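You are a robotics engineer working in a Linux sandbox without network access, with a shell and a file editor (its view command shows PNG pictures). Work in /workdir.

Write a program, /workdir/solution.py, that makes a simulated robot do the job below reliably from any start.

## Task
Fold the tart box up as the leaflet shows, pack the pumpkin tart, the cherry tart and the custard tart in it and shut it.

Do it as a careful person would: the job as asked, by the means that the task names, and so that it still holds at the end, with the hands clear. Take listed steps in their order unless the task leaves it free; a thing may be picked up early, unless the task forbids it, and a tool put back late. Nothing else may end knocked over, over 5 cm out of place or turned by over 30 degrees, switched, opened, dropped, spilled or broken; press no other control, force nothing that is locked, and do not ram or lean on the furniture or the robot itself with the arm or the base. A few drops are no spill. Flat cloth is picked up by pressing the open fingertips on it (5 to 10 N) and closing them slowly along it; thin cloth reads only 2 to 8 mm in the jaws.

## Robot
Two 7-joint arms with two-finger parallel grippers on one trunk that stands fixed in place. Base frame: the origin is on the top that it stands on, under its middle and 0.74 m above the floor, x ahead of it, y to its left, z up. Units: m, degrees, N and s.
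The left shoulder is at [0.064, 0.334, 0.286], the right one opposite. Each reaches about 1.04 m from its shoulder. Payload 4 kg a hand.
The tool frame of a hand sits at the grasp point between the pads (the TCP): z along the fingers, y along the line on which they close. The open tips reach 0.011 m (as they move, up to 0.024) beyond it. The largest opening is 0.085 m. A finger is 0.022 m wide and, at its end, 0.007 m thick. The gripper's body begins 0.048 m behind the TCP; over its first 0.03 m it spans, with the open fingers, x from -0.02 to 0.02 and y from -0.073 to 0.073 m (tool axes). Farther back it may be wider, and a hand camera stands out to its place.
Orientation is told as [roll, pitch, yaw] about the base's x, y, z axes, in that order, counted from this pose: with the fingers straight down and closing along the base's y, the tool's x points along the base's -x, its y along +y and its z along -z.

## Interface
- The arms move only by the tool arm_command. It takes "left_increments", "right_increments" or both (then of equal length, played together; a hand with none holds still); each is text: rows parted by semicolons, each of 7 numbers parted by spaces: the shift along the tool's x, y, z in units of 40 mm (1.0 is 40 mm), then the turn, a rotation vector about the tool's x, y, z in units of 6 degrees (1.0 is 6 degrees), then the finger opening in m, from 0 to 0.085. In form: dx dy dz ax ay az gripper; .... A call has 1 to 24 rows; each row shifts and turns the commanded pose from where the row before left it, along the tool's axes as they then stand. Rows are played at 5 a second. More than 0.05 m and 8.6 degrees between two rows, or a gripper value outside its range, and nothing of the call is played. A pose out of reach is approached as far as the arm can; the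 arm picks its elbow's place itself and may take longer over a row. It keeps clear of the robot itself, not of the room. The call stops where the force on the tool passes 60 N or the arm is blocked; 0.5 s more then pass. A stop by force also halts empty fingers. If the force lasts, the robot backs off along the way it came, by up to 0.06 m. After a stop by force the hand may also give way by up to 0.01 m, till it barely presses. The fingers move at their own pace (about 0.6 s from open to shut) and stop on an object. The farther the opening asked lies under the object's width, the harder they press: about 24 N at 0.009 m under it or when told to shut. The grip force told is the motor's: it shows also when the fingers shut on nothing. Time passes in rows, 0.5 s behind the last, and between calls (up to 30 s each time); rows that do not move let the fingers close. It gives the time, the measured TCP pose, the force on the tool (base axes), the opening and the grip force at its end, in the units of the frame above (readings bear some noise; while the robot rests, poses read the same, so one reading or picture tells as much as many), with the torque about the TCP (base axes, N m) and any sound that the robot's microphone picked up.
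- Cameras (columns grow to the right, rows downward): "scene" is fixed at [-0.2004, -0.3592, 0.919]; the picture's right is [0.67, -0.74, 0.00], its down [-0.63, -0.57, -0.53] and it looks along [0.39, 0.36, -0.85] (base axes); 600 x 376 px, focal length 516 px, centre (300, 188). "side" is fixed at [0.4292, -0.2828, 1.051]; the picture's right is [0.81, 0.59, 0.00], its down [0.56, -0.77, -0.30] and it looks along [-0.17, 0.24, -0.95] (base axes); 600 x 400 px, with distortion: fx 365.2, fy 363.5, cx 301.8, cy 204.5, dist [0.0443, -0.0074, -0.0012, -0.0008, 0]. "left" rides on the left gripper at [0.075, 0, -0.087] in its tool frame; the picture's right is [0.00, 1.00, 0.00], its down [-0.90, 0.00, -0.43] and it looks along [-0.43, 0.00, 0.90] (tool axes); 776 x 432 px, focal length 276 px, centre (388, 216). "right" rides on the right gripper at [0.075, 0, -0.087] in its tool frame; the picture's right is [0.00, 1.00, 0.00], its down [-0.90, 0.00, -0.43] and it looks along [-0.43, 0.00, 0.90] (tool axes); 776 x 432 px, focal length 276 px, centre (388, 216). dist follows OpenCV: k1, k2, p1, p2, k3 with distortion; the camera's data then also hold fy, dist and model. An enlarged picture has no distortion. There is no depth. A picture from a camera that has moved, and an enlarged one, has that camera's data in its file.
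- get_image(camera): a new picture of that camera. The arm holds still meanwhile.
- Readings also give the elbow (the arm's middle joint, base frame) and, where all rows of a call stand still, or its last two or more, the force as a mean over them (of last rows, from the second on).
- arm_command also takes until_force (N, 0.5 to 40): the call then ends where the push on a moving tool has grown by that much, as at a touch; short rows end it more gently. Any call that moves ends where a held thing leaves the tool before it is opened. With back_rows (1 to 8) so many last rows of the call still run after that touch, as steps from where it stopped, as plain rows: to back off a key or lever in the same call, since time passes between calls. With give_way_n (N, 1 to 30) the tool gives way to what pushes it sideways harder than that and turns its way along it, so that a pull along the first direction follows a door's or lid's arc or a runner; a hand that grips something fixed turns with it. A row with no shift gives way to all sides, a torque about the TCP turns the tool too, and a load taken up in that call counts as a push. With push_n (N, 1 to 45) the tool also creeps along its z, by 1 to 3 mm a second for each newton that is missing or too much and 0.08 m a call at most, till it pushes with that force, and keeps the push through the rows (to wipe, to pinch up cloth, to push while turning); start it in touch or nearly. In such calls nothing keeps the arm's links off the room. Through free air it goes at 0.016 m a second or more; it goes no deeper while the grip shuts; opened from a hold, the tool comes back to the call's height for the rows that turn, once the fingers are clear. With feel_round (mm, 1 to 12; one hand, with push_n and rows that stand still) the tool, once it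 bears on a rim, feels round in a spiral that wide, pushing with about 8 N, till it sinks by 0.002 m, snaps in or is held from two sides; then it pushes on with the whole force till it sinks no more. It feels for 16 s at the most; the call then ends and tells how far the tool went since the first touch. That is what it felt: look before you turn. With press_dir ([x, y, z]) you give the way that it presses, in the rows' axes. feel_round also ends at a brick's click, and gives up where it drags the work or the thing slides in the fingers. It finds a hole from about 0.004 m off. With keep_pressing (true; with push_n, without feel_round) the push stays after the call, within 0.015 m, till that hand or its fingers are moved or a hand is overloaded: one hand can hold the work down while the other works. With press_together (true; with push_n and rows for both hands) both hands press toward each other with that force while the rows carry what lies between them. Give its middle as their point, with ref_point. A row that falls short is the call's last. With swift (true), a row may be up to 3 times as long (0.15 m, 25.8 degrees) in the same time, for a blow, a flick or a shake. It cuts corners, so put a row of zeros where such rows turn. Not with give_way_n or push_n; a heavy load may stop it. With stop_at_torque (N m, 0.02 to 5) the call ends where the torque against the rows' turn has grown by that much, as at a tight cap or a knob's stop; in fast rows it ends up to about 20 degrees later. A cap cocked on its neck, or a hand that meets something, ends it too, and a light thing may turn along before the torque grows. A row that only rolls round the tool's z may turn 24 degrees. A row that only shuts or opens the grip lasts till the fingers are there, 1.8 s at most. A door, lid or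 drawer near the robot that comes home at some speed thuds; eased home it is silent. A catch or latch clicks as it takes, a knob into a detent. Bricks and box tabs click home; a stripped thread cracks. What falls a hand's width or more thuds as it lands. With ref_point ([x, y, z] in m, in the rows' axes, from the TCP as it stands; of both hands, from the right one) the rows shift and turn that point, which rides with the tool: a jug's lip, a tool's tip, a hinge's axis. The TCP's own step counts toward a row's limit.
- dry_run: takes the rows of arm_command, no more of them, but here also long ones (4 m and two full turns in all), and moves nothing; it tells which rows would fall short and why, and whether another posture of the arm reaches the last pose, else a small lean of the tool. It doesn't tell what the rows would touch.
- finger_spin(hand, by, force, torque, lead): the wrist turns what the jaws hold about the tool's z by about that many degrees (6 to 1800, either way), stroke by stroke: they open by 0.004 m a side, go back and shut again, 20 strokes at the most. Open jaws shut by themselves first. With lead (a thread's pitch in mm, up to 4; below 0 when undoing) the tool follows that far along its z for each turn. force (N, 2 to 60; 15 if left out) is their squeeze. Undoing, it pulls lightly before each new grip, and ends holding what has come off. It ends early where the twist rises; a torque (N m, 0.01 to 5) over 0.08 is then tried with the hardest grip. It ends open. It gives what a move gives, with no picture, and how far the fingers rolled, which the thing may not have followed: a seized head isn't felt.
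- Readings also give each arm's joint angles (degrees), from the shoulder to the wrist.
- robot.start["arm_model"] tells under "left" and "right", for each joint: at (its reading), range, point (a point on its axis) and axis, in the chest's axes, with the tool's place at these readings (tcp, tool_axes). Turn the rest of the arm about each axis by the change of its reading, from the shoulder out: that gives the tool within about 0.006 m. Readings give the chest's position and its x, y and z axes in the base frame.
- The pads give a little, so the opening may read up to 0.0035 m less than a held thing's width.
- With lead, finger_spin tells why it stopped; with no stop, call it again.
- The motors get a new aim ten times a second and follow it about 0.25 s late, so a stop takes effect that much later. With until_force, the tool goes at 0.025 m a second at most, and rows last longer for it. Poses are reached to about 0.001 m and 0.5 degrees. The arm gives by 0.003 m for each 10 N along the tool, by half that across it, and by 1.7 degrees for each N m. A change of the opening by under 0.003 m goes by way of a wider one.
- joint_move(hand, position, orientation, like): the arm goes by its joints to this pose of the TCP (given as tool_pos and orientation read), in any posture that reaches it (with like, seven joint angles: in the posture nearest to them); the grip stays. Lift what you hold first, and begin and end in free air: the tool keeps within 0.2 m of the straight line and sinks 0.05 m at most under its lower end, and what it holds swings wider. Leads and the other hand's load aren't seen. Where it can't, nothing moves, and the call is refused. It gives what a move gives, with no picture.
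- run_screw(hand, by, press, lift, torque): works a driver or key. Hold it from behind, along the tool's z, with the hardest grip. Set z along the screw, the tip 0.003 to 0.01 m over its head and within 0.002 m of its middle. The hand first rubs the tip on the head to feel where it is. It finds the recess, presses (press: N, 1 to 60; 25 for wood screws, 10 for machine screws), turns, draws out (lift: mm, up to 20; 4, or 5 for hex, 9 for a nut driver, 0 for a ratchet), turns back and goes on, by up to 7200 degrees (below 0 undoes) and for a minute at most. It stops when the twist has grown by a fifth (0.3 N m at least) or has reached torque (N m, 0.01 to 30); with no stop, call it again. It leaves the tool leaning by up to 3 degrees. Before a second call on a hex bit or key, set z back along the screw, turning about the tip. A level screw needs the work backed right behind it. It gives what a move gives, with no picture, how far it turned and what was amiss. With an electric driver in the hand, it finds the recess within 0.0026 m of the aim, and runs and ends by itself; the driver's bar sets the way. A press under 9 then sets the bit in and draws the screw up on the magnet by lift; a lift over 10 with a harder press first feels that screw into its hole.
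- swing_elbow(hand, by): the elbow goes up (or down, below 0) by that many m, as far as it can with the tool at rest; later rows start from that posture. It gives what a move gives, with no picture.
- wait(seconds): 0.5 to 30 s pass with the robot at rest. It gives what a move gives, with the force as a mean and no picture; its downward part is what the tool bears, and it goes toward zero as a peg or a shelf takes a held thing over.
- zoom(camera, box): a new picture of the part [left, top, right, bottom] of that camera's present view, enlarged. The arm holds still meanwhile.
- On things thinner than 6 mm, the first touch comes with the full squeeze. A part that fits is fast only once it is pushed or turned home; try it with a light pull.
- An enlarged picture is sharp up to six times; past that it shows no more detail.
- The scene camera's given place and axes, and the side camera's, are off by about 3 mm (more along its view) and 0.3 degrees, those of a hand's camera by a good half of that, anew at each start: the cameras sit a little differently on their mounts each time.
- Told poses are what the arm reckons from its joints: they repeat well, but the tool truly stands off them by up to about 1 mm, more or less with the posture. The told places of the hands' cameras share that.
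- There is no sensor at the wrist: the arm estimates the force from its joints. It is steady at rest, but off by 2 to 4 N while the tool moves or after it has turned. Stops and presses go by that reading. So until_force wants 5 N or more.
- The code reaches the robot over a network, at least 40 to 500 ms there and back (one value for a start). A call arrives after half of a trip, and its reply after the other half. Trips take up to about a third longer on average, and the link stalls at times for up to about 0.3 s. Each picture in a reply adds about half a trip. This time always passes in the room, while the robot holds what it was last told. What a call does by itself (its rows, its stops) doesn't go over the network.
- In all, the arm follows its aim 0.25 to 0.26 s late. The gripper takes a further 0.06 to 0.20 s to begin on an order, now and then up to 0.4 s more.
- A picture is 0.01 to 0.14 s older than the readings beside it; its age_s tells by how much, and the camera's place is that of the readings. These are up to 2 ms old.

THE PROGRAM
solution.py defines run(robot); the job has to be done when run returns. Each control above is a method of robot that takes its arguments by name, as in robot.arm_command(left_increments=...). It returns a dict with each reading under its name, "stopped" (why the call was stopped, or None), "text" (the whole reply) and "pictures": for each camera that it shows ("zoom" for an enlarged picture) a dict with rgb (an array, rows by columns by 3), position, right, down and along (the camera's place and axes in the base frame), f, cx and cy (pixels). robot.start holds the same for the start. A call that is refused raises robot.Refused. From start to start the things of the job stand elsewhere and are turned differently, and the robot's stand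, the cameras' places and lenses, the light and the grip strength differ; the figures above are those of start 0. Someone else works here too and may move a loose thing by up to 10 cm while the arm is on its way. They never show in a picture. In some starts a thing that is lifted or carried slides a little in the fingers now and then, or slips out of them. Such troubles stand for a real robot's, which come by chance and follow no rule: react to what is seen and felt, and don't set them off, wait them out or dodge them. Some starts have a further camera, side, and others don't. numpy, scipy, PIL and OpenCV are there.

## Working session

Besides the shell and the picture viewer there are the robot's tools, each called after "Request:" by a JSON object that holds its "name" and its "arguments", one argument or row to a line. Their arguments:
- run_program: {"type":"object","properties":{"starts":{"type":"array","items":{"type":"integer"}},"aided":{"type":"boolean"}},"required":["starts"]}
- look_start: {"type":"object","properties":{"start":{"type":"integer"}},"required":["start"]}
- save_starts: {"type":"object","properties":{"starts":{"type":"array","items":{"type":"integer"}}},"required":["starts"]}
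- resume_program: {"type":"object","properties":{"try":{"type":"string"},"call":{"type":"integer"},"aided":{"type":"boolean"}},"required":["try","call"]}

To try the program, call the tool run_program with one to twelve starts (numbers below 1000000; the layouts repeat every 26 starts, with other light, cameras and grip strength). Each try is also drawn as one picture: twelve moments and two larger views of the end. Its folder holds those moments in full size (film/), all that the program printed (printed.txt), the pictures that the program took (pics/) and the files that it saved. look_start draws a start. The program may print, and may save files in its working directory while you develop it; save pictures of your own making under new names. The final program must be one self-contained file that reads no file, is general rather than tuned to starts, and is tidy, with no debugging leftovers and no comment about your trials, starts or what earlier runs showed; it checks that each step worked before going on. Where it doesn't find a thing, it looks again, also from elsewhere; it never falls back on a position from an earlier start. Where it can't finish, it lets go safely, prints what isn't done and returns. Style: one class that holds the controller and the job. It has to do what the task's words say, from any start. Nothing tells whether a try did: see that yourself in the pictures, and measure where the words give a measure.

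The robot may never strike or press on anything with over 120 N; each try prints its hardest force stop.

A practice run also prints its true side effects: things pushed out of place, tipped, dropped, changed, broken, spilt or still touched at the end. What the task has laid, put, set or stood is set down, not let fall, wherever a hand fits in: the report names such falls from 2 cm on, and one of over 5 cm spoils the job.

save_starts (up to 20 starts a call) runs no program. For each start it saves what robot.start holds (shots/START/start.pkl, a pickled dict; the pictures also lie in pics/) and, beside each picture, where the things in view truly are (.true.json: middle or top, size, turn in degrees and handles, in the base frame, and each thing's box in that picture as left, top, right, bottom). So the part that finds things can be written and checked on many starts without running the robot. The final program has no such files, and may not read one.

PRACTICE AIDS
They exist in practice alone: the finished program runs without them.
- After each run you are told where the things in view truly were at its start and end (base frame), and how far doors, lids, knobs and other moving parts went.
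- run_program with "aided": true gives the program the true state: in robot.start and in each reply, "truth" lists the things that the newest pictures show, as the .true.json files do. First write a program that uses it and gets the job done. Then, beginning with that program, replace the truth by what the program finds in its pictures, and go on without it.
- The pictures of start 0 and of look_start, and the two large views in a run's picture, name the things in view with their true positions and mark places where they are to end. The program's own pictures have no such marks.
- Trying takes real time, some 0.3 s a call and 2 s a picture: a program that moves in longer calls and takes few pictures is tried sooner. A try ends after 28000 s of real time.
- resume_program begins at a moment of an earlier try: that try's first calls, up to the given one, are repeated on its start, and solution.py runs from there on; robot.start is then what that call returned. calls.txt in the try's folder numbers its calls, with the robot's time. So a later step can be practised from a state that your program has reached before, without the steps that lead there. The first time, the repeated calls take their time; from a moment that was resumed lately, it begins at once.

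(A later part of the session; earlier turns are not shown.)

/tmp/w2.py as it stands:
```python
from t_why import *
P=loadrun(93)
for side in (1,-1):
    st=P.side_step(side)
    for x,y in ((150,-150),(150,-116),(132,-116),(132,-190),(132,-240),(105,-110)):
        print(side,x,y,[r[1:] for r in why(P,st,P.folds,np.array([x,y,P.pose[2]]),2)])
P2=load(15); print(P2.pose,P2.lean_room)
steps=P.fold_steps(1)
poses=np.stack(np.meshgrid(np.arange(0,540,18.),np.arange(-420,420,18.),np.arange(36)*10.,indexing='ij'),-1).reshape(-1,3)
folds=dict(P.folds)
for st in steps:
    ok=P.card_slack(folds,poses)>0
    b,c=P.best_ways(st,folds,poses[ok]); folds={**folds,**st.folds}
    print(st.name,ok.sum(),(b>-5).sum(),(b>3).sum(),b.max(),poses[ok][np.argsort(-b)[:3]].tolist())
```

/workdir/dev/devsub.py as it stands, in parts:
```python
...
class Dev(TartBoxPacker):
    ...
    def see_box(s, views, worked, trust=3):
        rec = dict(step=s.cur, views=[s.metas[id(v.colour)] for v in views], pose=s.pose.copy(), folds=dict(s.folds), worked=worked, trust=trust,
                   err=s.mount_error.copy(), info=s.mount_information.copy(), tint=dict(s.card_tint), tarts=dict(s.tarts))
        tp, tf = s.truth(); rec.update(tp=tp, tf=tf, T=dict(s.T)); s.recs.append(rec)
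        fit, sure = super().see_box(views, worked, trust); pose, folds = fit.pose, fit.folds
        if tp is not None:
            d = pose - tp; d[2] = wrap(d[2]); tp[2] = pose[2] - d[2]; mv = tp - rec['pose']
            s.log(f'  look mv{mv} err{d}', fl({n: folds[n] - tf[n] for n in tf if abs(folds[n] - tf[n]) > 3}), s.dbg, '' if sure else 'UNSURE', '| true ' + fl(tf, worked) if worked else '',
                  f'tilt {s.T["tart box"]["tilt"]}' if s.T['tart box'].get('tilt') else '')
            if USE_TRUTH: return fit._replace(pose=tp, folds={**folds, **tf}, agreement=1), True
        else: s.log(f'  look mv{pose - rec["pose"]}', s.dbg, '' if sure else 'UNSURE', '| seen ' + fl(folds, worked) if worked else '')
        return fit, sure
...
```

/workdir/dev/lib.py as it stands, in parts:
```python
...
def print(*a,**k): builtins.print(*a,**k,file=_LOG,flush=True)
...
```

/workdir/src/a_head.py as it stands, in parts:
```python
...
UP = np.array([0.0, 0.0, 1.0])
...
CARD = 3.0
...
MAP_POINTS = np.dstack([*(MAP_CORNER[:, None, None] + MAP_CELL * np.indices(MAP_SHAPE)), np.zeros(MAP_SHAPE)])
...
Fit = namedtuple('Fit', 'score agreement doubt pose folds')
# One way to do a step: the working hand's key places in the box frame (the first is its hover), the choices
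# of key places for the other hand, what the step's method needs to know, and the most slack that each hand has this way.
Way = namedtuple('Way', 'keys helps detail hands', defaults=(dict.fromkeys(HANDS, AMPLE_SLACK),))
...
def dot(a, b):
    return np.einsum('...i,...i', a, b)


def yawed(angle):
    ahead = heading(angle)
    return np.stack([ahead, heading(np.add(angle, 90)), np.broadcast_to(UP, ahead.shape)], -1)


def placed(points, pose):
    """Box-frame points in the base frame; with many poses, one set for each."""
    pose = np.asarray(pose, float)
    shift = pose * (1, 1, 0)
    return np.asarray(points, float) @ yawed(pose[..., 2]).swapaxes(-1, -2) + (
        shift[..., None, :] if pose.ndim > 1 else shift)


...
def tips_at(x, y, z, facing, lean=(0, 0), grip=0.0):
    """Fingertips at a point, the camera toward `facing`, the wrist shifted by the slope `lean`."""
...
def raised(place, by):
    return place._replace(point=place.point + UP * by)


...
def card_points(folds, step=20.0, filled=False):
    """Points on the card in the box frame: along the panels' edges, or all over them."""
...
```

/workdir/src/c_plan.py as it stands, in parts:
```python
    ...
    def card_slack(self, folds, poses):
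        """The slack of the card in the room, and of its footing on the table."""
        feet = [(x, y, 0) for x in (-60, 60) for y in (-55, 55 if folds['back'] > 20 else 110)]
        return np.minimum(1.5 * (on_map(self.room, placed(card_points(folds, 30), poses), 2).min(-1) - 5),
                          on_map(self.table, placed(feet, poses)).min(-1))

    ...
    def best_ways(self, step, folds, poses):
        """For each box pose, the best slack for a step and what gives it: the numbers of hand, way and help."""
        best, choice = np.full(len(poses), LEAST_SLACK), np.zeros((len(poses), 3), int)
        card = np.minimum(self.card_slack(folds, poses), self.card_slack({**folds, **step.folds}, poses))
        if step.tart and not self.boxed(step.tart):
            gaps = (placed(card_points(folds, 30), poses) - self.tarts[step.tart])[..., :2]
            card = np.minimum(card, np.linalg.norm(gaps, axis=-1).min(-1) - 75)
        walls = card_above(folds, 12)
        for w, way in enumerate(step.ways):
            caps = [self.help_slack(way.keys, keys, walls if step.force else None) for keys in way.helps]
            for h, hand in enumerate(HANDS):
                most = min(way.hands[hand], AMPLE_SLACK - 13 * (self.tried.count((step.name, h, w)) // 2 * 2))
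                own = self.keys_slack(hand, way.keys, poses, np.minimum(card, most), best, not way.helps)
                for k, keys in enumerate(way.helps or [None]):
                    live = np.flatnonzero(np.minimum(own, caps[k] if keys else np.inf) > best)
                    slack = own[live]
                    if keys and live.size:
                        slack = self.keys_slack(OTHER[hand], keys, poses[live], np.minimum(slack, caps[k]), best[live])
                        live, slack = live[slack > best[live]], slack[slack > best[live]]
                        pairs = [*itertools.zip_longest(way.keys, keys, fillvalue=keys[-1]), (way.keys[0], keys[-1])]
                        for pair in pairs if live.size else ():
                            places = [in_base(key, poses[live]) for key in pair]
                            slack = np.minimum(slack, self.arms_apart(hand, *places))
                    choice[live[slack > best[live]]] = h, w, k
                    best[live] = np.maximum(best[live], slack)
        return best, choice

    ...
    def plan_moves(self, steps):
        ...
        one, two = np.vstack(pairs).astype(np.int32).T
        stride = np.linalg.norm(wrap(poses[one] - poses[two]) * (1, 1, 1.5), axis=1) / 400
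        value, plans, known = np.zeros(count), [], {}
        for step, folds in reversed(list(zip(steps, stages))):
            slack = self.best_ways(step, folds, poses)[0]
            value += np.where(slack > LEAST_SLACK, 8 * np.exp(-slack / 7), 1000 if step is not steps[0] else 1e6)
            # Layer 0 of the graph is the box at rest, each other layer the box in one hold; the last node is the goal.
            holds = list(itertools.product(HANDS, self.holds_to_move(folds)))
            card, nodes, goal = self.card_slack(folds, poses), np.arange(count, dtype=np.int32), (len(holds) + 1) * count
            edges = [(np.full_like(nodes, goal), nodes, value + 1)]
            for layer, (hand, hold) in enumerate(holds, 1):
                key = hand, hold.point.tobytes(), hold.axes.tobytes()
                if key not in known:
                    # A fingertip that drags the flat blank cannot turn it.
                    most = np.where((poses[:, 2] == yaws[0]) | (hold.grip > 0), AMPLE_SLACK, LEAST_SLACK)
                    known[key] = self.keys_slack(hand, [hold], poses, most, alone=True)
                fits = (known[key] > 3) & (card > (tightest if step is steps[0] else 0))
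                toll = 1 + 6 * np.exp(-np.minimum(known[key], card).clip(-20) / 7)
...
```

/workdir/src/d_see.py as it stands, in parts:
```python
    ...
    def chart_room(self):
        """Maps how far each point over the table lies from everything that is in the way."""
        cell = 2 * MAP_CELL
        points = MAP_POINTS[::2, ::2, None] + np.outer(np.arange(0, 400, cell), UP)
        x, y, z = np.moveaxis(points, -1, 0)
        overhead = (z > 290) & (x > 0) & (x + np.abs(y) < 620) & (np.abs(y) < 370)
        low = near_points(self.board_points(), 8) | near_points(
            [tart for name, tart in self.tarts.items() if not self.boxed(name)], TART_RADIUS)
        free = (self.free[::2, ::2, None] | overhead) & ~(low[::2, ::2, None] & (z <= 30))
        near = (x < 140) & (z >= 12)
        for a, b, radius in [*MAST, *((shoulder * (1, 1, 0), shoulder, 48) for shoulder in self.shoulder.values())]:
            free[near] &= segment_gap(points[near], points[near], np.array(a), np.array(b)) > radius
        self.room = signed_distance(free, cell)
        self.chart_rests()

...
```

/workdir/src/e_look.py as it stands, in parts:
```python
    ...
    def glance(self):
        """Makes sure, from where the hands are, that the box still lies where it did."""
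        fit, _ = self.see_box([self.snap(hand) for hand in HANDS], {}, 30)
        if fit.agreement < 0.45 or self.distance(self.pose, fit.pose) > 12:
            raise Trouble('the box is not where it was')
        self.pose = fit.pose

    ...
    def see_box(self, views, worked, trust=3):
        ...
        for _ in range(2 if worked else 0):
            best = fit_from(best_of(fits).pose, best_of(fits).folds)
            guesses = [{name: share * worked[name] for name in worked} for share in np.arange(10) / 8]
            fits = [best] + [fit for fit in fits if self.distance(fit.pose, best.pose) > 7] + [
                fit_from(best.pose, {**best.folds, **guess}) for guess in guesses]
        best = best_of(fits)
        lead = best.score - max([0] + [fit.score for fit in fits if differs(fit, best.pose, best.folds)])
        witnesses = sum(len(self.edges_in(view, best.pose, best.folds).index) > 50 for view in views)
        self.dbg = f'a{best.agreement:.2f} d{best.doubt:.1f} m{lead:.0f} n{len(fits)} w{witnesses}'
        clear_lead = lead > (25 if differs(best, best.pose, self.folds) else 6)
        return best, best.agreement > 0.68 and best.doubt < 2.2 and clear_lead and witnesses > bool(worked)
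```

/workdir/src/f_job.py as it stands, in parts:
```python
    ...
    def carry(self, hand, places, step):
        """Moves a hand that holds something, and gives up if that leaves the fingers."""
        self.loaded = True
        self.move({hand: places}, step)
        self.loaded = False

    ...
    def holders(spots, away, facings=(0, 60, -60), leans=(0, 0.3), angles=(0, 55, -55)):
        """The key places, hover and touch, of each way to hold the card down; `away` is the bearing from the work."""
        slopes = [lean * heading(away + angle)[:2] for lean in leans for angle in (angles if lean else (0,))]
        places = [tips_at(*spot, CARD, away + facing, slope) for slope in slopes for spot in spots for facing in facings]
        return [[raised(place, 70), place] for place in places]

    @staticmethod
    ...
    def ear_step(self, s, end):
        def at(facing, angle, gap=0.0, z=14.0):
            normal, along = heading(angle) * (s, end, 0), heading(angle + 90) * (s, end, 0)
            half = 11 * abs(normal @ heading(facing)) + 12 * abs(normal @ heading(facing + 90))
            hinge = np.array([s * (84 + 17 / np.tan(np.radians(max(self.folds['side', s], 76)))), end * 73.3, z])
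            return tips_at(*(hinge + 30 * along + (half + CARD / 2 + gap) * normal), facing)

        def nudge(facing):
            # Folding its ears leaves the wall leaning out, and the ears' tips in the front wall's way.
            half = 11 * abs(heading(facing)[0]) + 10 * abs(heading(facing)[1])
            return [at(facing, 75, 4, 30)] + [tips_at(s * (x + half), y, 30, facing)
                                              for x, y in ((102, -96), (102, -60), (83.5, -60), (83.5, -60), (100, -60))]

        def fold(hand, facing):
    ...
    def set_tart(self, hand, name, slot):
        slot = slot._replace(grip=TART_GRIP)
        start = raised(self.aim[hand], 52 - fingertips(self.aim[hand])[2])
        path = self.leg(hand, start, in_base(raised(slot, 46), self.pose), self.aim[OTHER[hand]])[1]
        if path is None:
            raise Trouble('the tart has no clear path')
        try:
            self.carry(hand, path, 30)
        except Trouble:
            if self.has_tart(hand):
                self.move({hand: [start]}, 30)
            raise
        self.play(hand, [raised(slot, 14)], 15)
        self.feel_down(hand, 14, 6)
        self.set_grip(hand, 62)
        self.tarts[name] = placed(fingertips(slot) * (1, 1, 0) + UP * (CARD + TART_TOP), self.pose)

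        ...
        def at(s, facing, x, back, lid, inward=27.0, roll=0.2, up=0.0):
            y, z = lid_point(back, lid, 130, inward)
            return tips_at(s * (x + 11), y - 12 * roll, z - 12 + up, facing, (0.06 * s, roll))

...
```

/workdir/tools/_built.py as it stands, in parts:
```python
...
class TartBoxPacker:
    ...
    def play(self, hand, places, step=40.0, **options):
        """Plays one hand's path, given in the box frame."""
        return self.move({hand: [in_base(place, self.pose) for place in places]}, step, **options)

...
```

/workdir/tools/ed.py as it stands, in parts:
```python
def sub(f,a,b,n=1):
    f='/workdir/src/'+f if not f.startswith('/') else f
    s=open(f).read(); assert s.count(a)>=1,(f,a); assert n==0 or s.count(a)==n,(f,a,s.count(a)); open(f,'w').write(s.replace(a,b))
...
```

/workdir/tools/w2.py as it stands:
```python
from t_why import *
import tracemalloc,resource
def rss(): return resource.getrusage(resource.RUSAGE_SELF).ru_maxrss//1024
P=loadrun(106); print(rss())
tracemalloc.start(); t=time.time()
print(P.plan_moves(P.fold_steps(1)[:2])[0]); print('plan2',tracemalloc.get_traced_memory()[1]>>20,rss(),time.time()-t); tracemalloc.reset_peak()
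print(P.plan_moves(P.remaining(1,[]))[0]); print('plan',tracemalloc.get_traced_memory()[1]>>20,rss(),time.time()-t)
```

```bash
cd /workdir/tools; cat > e1.py <<'EOF'
from ed import *
sub('c_plan.py',"""        feet = [(x, y, 0) for x in (-60, 60)""","""        if len(poses) > 3000:
            return np.concatenate([self.card_slack(folds, part) for part in np.array_split(poses, 4)])
        feet = [(x, y, 0) for x in (-60, 60)""")
sub('c_plan.py',"""            gaps = (placed(card_points(folds, 30), poses) - self.tarts[step.tart])[..., :2]
            card = np.minimum(card, np.linalg.norm(gaps, axis=-1).min(-1) - 75)
""","""            tart = dot(yawed(-poses[:, 2]), (self.tarts[step.tart] - poses * (1, 1, 0))[:, None])
            card = np.minimum(card, spatial.KDTree(card_points(folds, 30)[:, :2]).query(tart[:, :2])[0] - 75)
""")
sub('d_see.py',"""        points = MAP_POINTS[::2, ::2, None] + np.outer(np.arange(0, 400, cell), UP)
""","""        points = np.add(MAP_POINTS[::2, ::2, None], np.outer(np.arange(0, 400, cell), UP), dtype=np.float32)
""")
EOF
python e1.py; cat >> w2.py <<'EOF'
tracemalloc.reset_peak(); P.chart_room(); print('room',tracemalloc.get_traced_memory()[1]>>20,rss())
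EOF
python w2.py; (python t_see.py 3 1 068_start113 068_start120 > /tmp/a.txt &  python t_see.py 3 1 068_start125 068_start109 >/tmp/b.txt; wait); cat /tmp/a.txt /tmp/b.txt
```

```text
112
4.878068994588073
plan2 25 135 6.785024881362915
19.458000246927313
plan 83 203 36.982670068740845
room 217 368
13 n55 uns3 e1.0 a[0.82 0.87 0.91] 32s 401:lid shut SURE e2 a0.87 d1.8 m119 n1 w2 lid:59/91 | 415:lid shut SURE e1 a0.90 d1.4 m120 n1 w1 lid:57/91 | 426:lid shut* SURE e1 a0.88 d1.2 m59 n11 w2 lid:102/91 3
20 n52 uns1 e1.6 a[0.84 0.89 0.94] 31s 377:wings* SURE e4 a0.97 d1.2 m83 n11 w2  | 390:lid shut* uns e5 a0.99 d2.4 m1 n11 w1  | 393:lid shut* SURE e5 a0.95 d2.0 m17 n11 w2  3
09 n51 uns2 e1.1 a[0.84 0.9  0.96] 32s 380:lid shut* uns e4 a0.98 d2.4 m2 n11 w1  1
25 n54 uns2 e0.8 a[0.89 0.9  0.95] 34s 407:lid shut* uns e8 a0.89 d1.4 m11 n11 w1 lid:55/91 | 410:lid shut* SURE e7 a0.90 d1.4 m21 n11 w2  2
```

```bash
cd /workdir; sed -n 216,260p src/d_see.py; cat tools/build.sh; sed -n 71,125p dev/devsub.py; awk 'length>120 {print FILENAME": "FNR": "length}' src/*.py; python -m pyflakes tools/_built.py 2>&1 | head
```

```text
                xx, xy, yy = ((p * q).sum(-1) for p, q in ((dx, dx), (dx, dy), (dy, dy)))
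                for k, angle in enumerate(np.arange(bins) * 2 * np.pi / bins):
                    aligned = ((xx - yy) * np.cos(angle) + 2 * xy * np.sin(angle)) / (xx + yy + 6) * valid
                    total[k] += cv2.dilate(aligned.astype(np.float32), np.ones((3, 3), np.uint8))[::2, ::2]
                seen = seen + valid[::2, ::2]
            maps.append(total / seen)
        rows, columns = (np.asarray(half) / cell).astype(int)
        scores = np.zeros((len(yaws), rows, columns), np.float32)
        for score, yaw in zip(scores, yaws):
            cells = np.round((placed(points, (margin, margin, yaw))[:, :2]) / (2 * cell)).astype(int)
            kinds = np.round((normals + yaw) * bins / 180).astype(int) % bins
            for (row, column), kind, level in zip(cells, kinds, level_of):
                score += maps[level][kind, row:row + rows, column:column + columns]
        peaks = np.argwhere(scores == ndimage.maximum_filter(scores, 7))
        peaks = peaks[np.argsort(-scores[tuple(peaks.T)])[:4]]
        return [np.array([*(corner + margin + 2 * cell * peak[1:]), yaws[peak[0]]]) for peak in peaks]

    def learn_tint(self, views, pose):
        """Takes the card's tint for each camera from the flat blank."""
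        spots = placed([(x, y, CARD) for x in range(-70, 71, 20) for y in range(-150, 280, 20)], pose)
        for hand in HANDS:
            colours = np.vstack([self.sample(view.colour, pixels)[self.sample(view.clear, pixels) > 0]
                                 for view in views if view.hand == hand for pixels in [self.project(view, spots)]])
            if len(colours) > 30:
                self.card_tint[hand] = np.median(colours[:, 1:] / (colours[:, :1] + 16), 0)

    # ================================================================ seeing the room and the tarts

    def agreement_at(self, views, height, corner=MAP_CORNER, cell=MAP_CELL, shape=MAP_SHAPE):
        """How well the views' textures agree on a level plane: high where a surface truly lies there."""
        textures, seen = [], 0
        for view in views:
            laid, valid = self.from_above(view, np.log(cv2.GaussianBlur(view.colour[..., 0], (0, 0), 0.9) + 10),
                                          height, corner, cell, shape)
            valid = cv2.erode(valid, np.ones((5, 5), np.uint8))
            fine = laid - cv2.GaussianBlur(laid, (0, 0), 2.5)
            textures.append(valid * fine / np.sqrt(cv2.blur(fine * fine, (7, 7)) + 0.005 ** 2))
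            seen = seen + valid
        pairs = sum(textures) ** 2 - sum(one * one for one in textures)
        return cv2.blur(pairs, (9, 9)) / (cv2.blur(seen * (seen - 1), (9, 9)) + 0.8)


    def board_points(self):
        return [] if self.board is None else placed(BOARD_POINTS, self.board)

#!/bin/bash
# build.sh final | dev USE_TRUTH MAX_BAD [extra.py]
cd /workdir
if [ "$1" = final ]; then cat src/[a-z]_*.py > solution.py
else (cat src/[a-y]_*.py dev/devsub.py; echo "USE_TRUTH=${2:-0}; MAX_BAD=${3:-3}"; [ -n "$4" ] && cat $4) > solution.py; fi
python -c "import ast;ast.parse(open('solution.py').read())" && wc -l solution.py
        q = s.reading(hand, 'joint angles'); super().jump(hand, place)
        if s.n > 3: print('## UNWIND', hand, q[:3].round(), s.reading(hand, 'joint angles')[:3].round(), file=s.tf)
    def take_stock(s):
        super().take_stock(); s.log('stock', s.pose, 'board', s.board, {k: v[:2] for k, v in s.tarts.items()})
        pickle.dump({k: getattr(s, k) for k in KEEP}, open('map.pkl', 'wb'))
    def plan_moves(s, steps):
        t = time.time(); total, plan = super().plan_moves(steps)
        s.log(f'plan {len(steps)} cost {total:.1f} moves {sum(len(m) for _, m in plan.values())} {time.time() - t:.0f}s'); return total, plan
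    def shift_box(s, hand, hold, route):
        s.log('shift', hand, fingertips(hold)[:2], 'to', route[-1]); return super().shift_box(hand, hold, route)
    def make_room(s, steps):
        hand, way, keys = r = super().make_room(steps)
        s.log('  way', hand, [w is way for w in steps[0].ways].index(True), [k is keys for k in way.helps].index(True) if keys else '',
              'slack %.0f' % s.best_ways(steps[0], s.folds, s.pose[None])[0][0]); return r
    def attempt(s, steps):
        s.cur = steps[0].name; s.log('STEP', s.cur); s.dump()
        try: ok = super().attempt(steps)
        except Trouble as e:
            s.log('TROUBLE', e, '<'.join(f'{f.name}' for f in traceback.extract_tb(e.__traceback__)[:1:-1][:4])); s.bad += 1
            if s.bad > MAX_BAD: raise SystemExit
            raise
        if not ok:
            s.log('FAILED', fl(s.folds)); s.bad += 1
            if s.bad > MAX_BAD: raise SystemExit
        return ok
    bad = 0; elb = 0; dbg = ''


KEEP = ('pose', 'board', 'tarts', 'free', 'table', 'room', 'folds', 'mount_error', 'mount_information', 'card_tint')


def run(robot):
    P = Dev(robot)
    try: P.run()
    except SystemExit: P.log('gave up')
    except Exception: P.log('CRASH', traceback.format_exc()[-900:])
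    P.log('END', fl(P.folds), 'real %.0f' % (time.time() - P.t0), 'elbow', P.elb); P.dump()
src/a_head.py: 91: 121
src/c_plan.py: 258: 121
src/f_job.py: 69: 121
src/f_job.py: 129: 121
python3.13: No module named pyflakes
```

```bash
cd /workdir; for k in 108 120; do sed -n 5,14p runs/068_start$k/log.txt | cut -c1-150; done; grep -h "shift_box" runs/068_start108/trace.txt | head -8 | cut -c1-150; python - <<'EOF'
import re,glob
src=''.join(open(f).read() for f in sorted(glob.glob('/workdir/src/[a-z]_*.py')))
names=set(re.findall(r'def (\w+)',src))|set(re.findall(r'\b([A-Z][A-Z_]{2,})\b',src))|set(re.findall(r'self\.(\w+)',src))|set(re.findall(r'import (\w+)',src))
print([n for n in names if len(re.findall(r'\b'+n+r'\b',src))<2])
EOF
```

```text
[18 t34] plan 17 cost 24.6 moves 6 87s
[18 t34] shift right [  0. -50.] to [255. -20. 132.]
[27 t76]   look mv[0.6 0.4 0.2] err[-0.  -0.6 -0.2]  a0.92 d0.9 m240 n1 w2   
[36 t89]   look mv[-21.  -25.   -0.3] err[-0.  -0.7 -0.3]  a0.96 d0.8 m265 n13 w2   
[44 t100]   look mv[-3.4 -2.   0. ] err[-0.  -0.4  0.1]  a0.96 d0.8 m313 n1 w2   
[44 t100]   way right 0 12 slack 14
[53 t115]   look mv[ 0.   0.4 -0.1] err[ 0.4 -0.1  0.2]  a0.97 d0.9 m216 n1 w2   
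[58 t120]   look mv[-0.2 -0.7  0. ] err[ 0.4  0.2 -0. ]  a0.96 d0.9 m191 n1 w2   
[71 t154]   look mv[-3.8  2.7  0.2] err[ 0.3 -0.3 -0. ]  a0.88 d0.8 m57 n11 w2  | true s+=81 
[71 t154] STEP the left side wall
[13 t21] plan 17 cost 18.1 moves 4 36s
[13 t21] shift right [  0. 160.] to [328.1 139.7  94.5]
[17 t57]   look mv[-1.5  0.3 -0. ] err[ 1.5 -0.6 -0.1]  a0.96 d0.8 m274 n1 w2   
[25 t68]   look mv[-14.3 -12.7  -2.3] err[ 2.1 -0.2 -0. ]  a0.95 d0.8 m281 n9 w2   
[33 t79]   look mv[-3.5 -0.5 -1. ] err[ 2.  -0.1  0.1]  a0.97 d0.8 m359 n1 w2   
[33 t79]   way left 1 1 slack 23
[37 t87]   look mv[-2.   0.1 -0.1] err[ 0.9 -0.5  0. ]  a0.99 d0.9 m211 n1 w2   
[42 t92]   look mv[-0.7  1.1  0.1] err[ 0.8 -0.9 -0.1]  a0.98 d0.9 m194 n1 w2   
[53 t124]   look mv[-1.2  0.1  0.3] err[ 0.9 -1.4 -0.1]  a0.98 d0.8 m81 n11 w2  | true s+=82 
[53 t124] STEP the left side wall
30 t81 hold_down<shift_box r [ -0.2 -50.   11.3] F[-0.5 -3.4  1.3] g0.0 el23 q-6 
32 t84 hold_down<shift_box r [ -0.2 -49.6   1.8] F[-0.8  3.8 15.8] g0.0 el21 q-5 
33 t87 shift_box<shift_box r [  21.4 -166.9    1.9] F[ 1.   9.9 14.4] g0.0 el31 q-7 
38 t93 hold_down<shift_box r [ -0.3 -49.3  10. ] F[0.5 1.4 0.5] g0.0 el33 q-8 
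40 t96 hold_down<shift_box r [ -0.2 -50.7   1.8] F[-1.3  4.7 18.7] g0.0 el31 q-8 
41 t98 shift_box<shift_box r [  7.3 -85.9   2. ] F[-0.7  8.9 17.7] g0.0 el35 q-9 
105 t228 shift_box<shift_box r [-84.1 -24.7  11.9] F[0.2 0.8 0.3] g30.0 el28 q-7 
106 t230 set_grip<shift_box r [-84.3 -24.6  11. ] F[0.1 0.6 0.2] g2.8 el28 q-7 
['__init__', 'INTER_NEAREST', 'dbg', 'WARP_INVERSE_MAP', 'numpy']
```

```bash
cd /workdir/tools; cat > e1.py <<'EOF'
from ed import *
sub('e_look.py',"        self.dbg = f'a{best.agreement:.2f} d{best.doubt:.1f} m{lead:.0f} n{len(fits)} w{witnesses}'\n","")
sub('/workdir/dev/devsub.py',"pose, folds = fit.pose, fit.folds\n","pose, folds = fit.pose, fit.folds; s.dbg = f'a{fit.agreement:.2f} d{fit.doubt:.1f}'\n")
sub('/workdir/dev/devsub.py',"'elbow', P.elb)","'elbow', P.elb, 'MB', __import__('resource').getrusage(0).ru_maxrss >> 10)")
sub('/workdir/tools/t_see.py',"{P.dbg}","a{fit.agreement:.2f}")
sub('d_see.py',"+ 0.8)\n\n\n    def board_points","+ 0.8)\n\n    def board_points")
sub('a_head.py',"""# One way to do a step: the working hand's key places in the box frame (the first is its hover), the choices
# of key places for the other hand, what the step's method needs to know, and the most slack that each hand has this way.""",
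"""# One way to do a step: the working hand's key places in the box frame (the first is its hover), the choices of key
# places for the other hand, what the step's method needs to know, and the most slack that each hand has this way.""")
sub('c_plan.py',"""            card, nodes, goal = self.card_slack(folds, poses), np.arange(count, dtype=np.int32), (len(holds) + 1) * count
""","""            card, nodes = self.card_slack(folds, poses), np.arange(count, dtype=np.int32)
            goal = (len(holds) + 1) * count
""")
sub('f_job.py',"""        places = [tips_at(*spot, CARD, away + facing, slope) for slope in slopes for spot in spots for facing in facings]
""","""        places = [tips_at(*spot, CARD, away + facing, slope)
                  for slope, spot, facing in itertools.product(slopes, spots, facings)]
""")
sub('f_job.py',"""            return [at(facing, 75, 4, 30)] + [tips_at(s * (x + half), y, 30, facing)
                                              for x, y in ((102, -96), (102, -60), (83.5, -60), (83.5, -60), (100, -60))]
""","""            spots = (102, -96), (102, -60), (83.5, -60), (83.5, -60), (100, -60)
            return [at(facing, 75, 4, 30)] + [tips_at(s * (x + half), y, 30, facing) for x, y in spots]
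""")
sub('f_job.py',"""            self.carry(hand, path, 30)
        except""","""            self.carry(hand, path, 30)
            self.glance()
        except""")
sub('f_job.py',"""        self.play(hand, [raised(slot, 14)], 15)
""","""        self.play(hand, [raised(slot, 44), raised(slot, 14)], 15)
""")
EOF
python e1.py; cd ..; awk 'length>120 {print FILENAME": "FNR": "length}' src/*.py; tools/build.sh dev 0 7
```

```text
1861 solution.py
```

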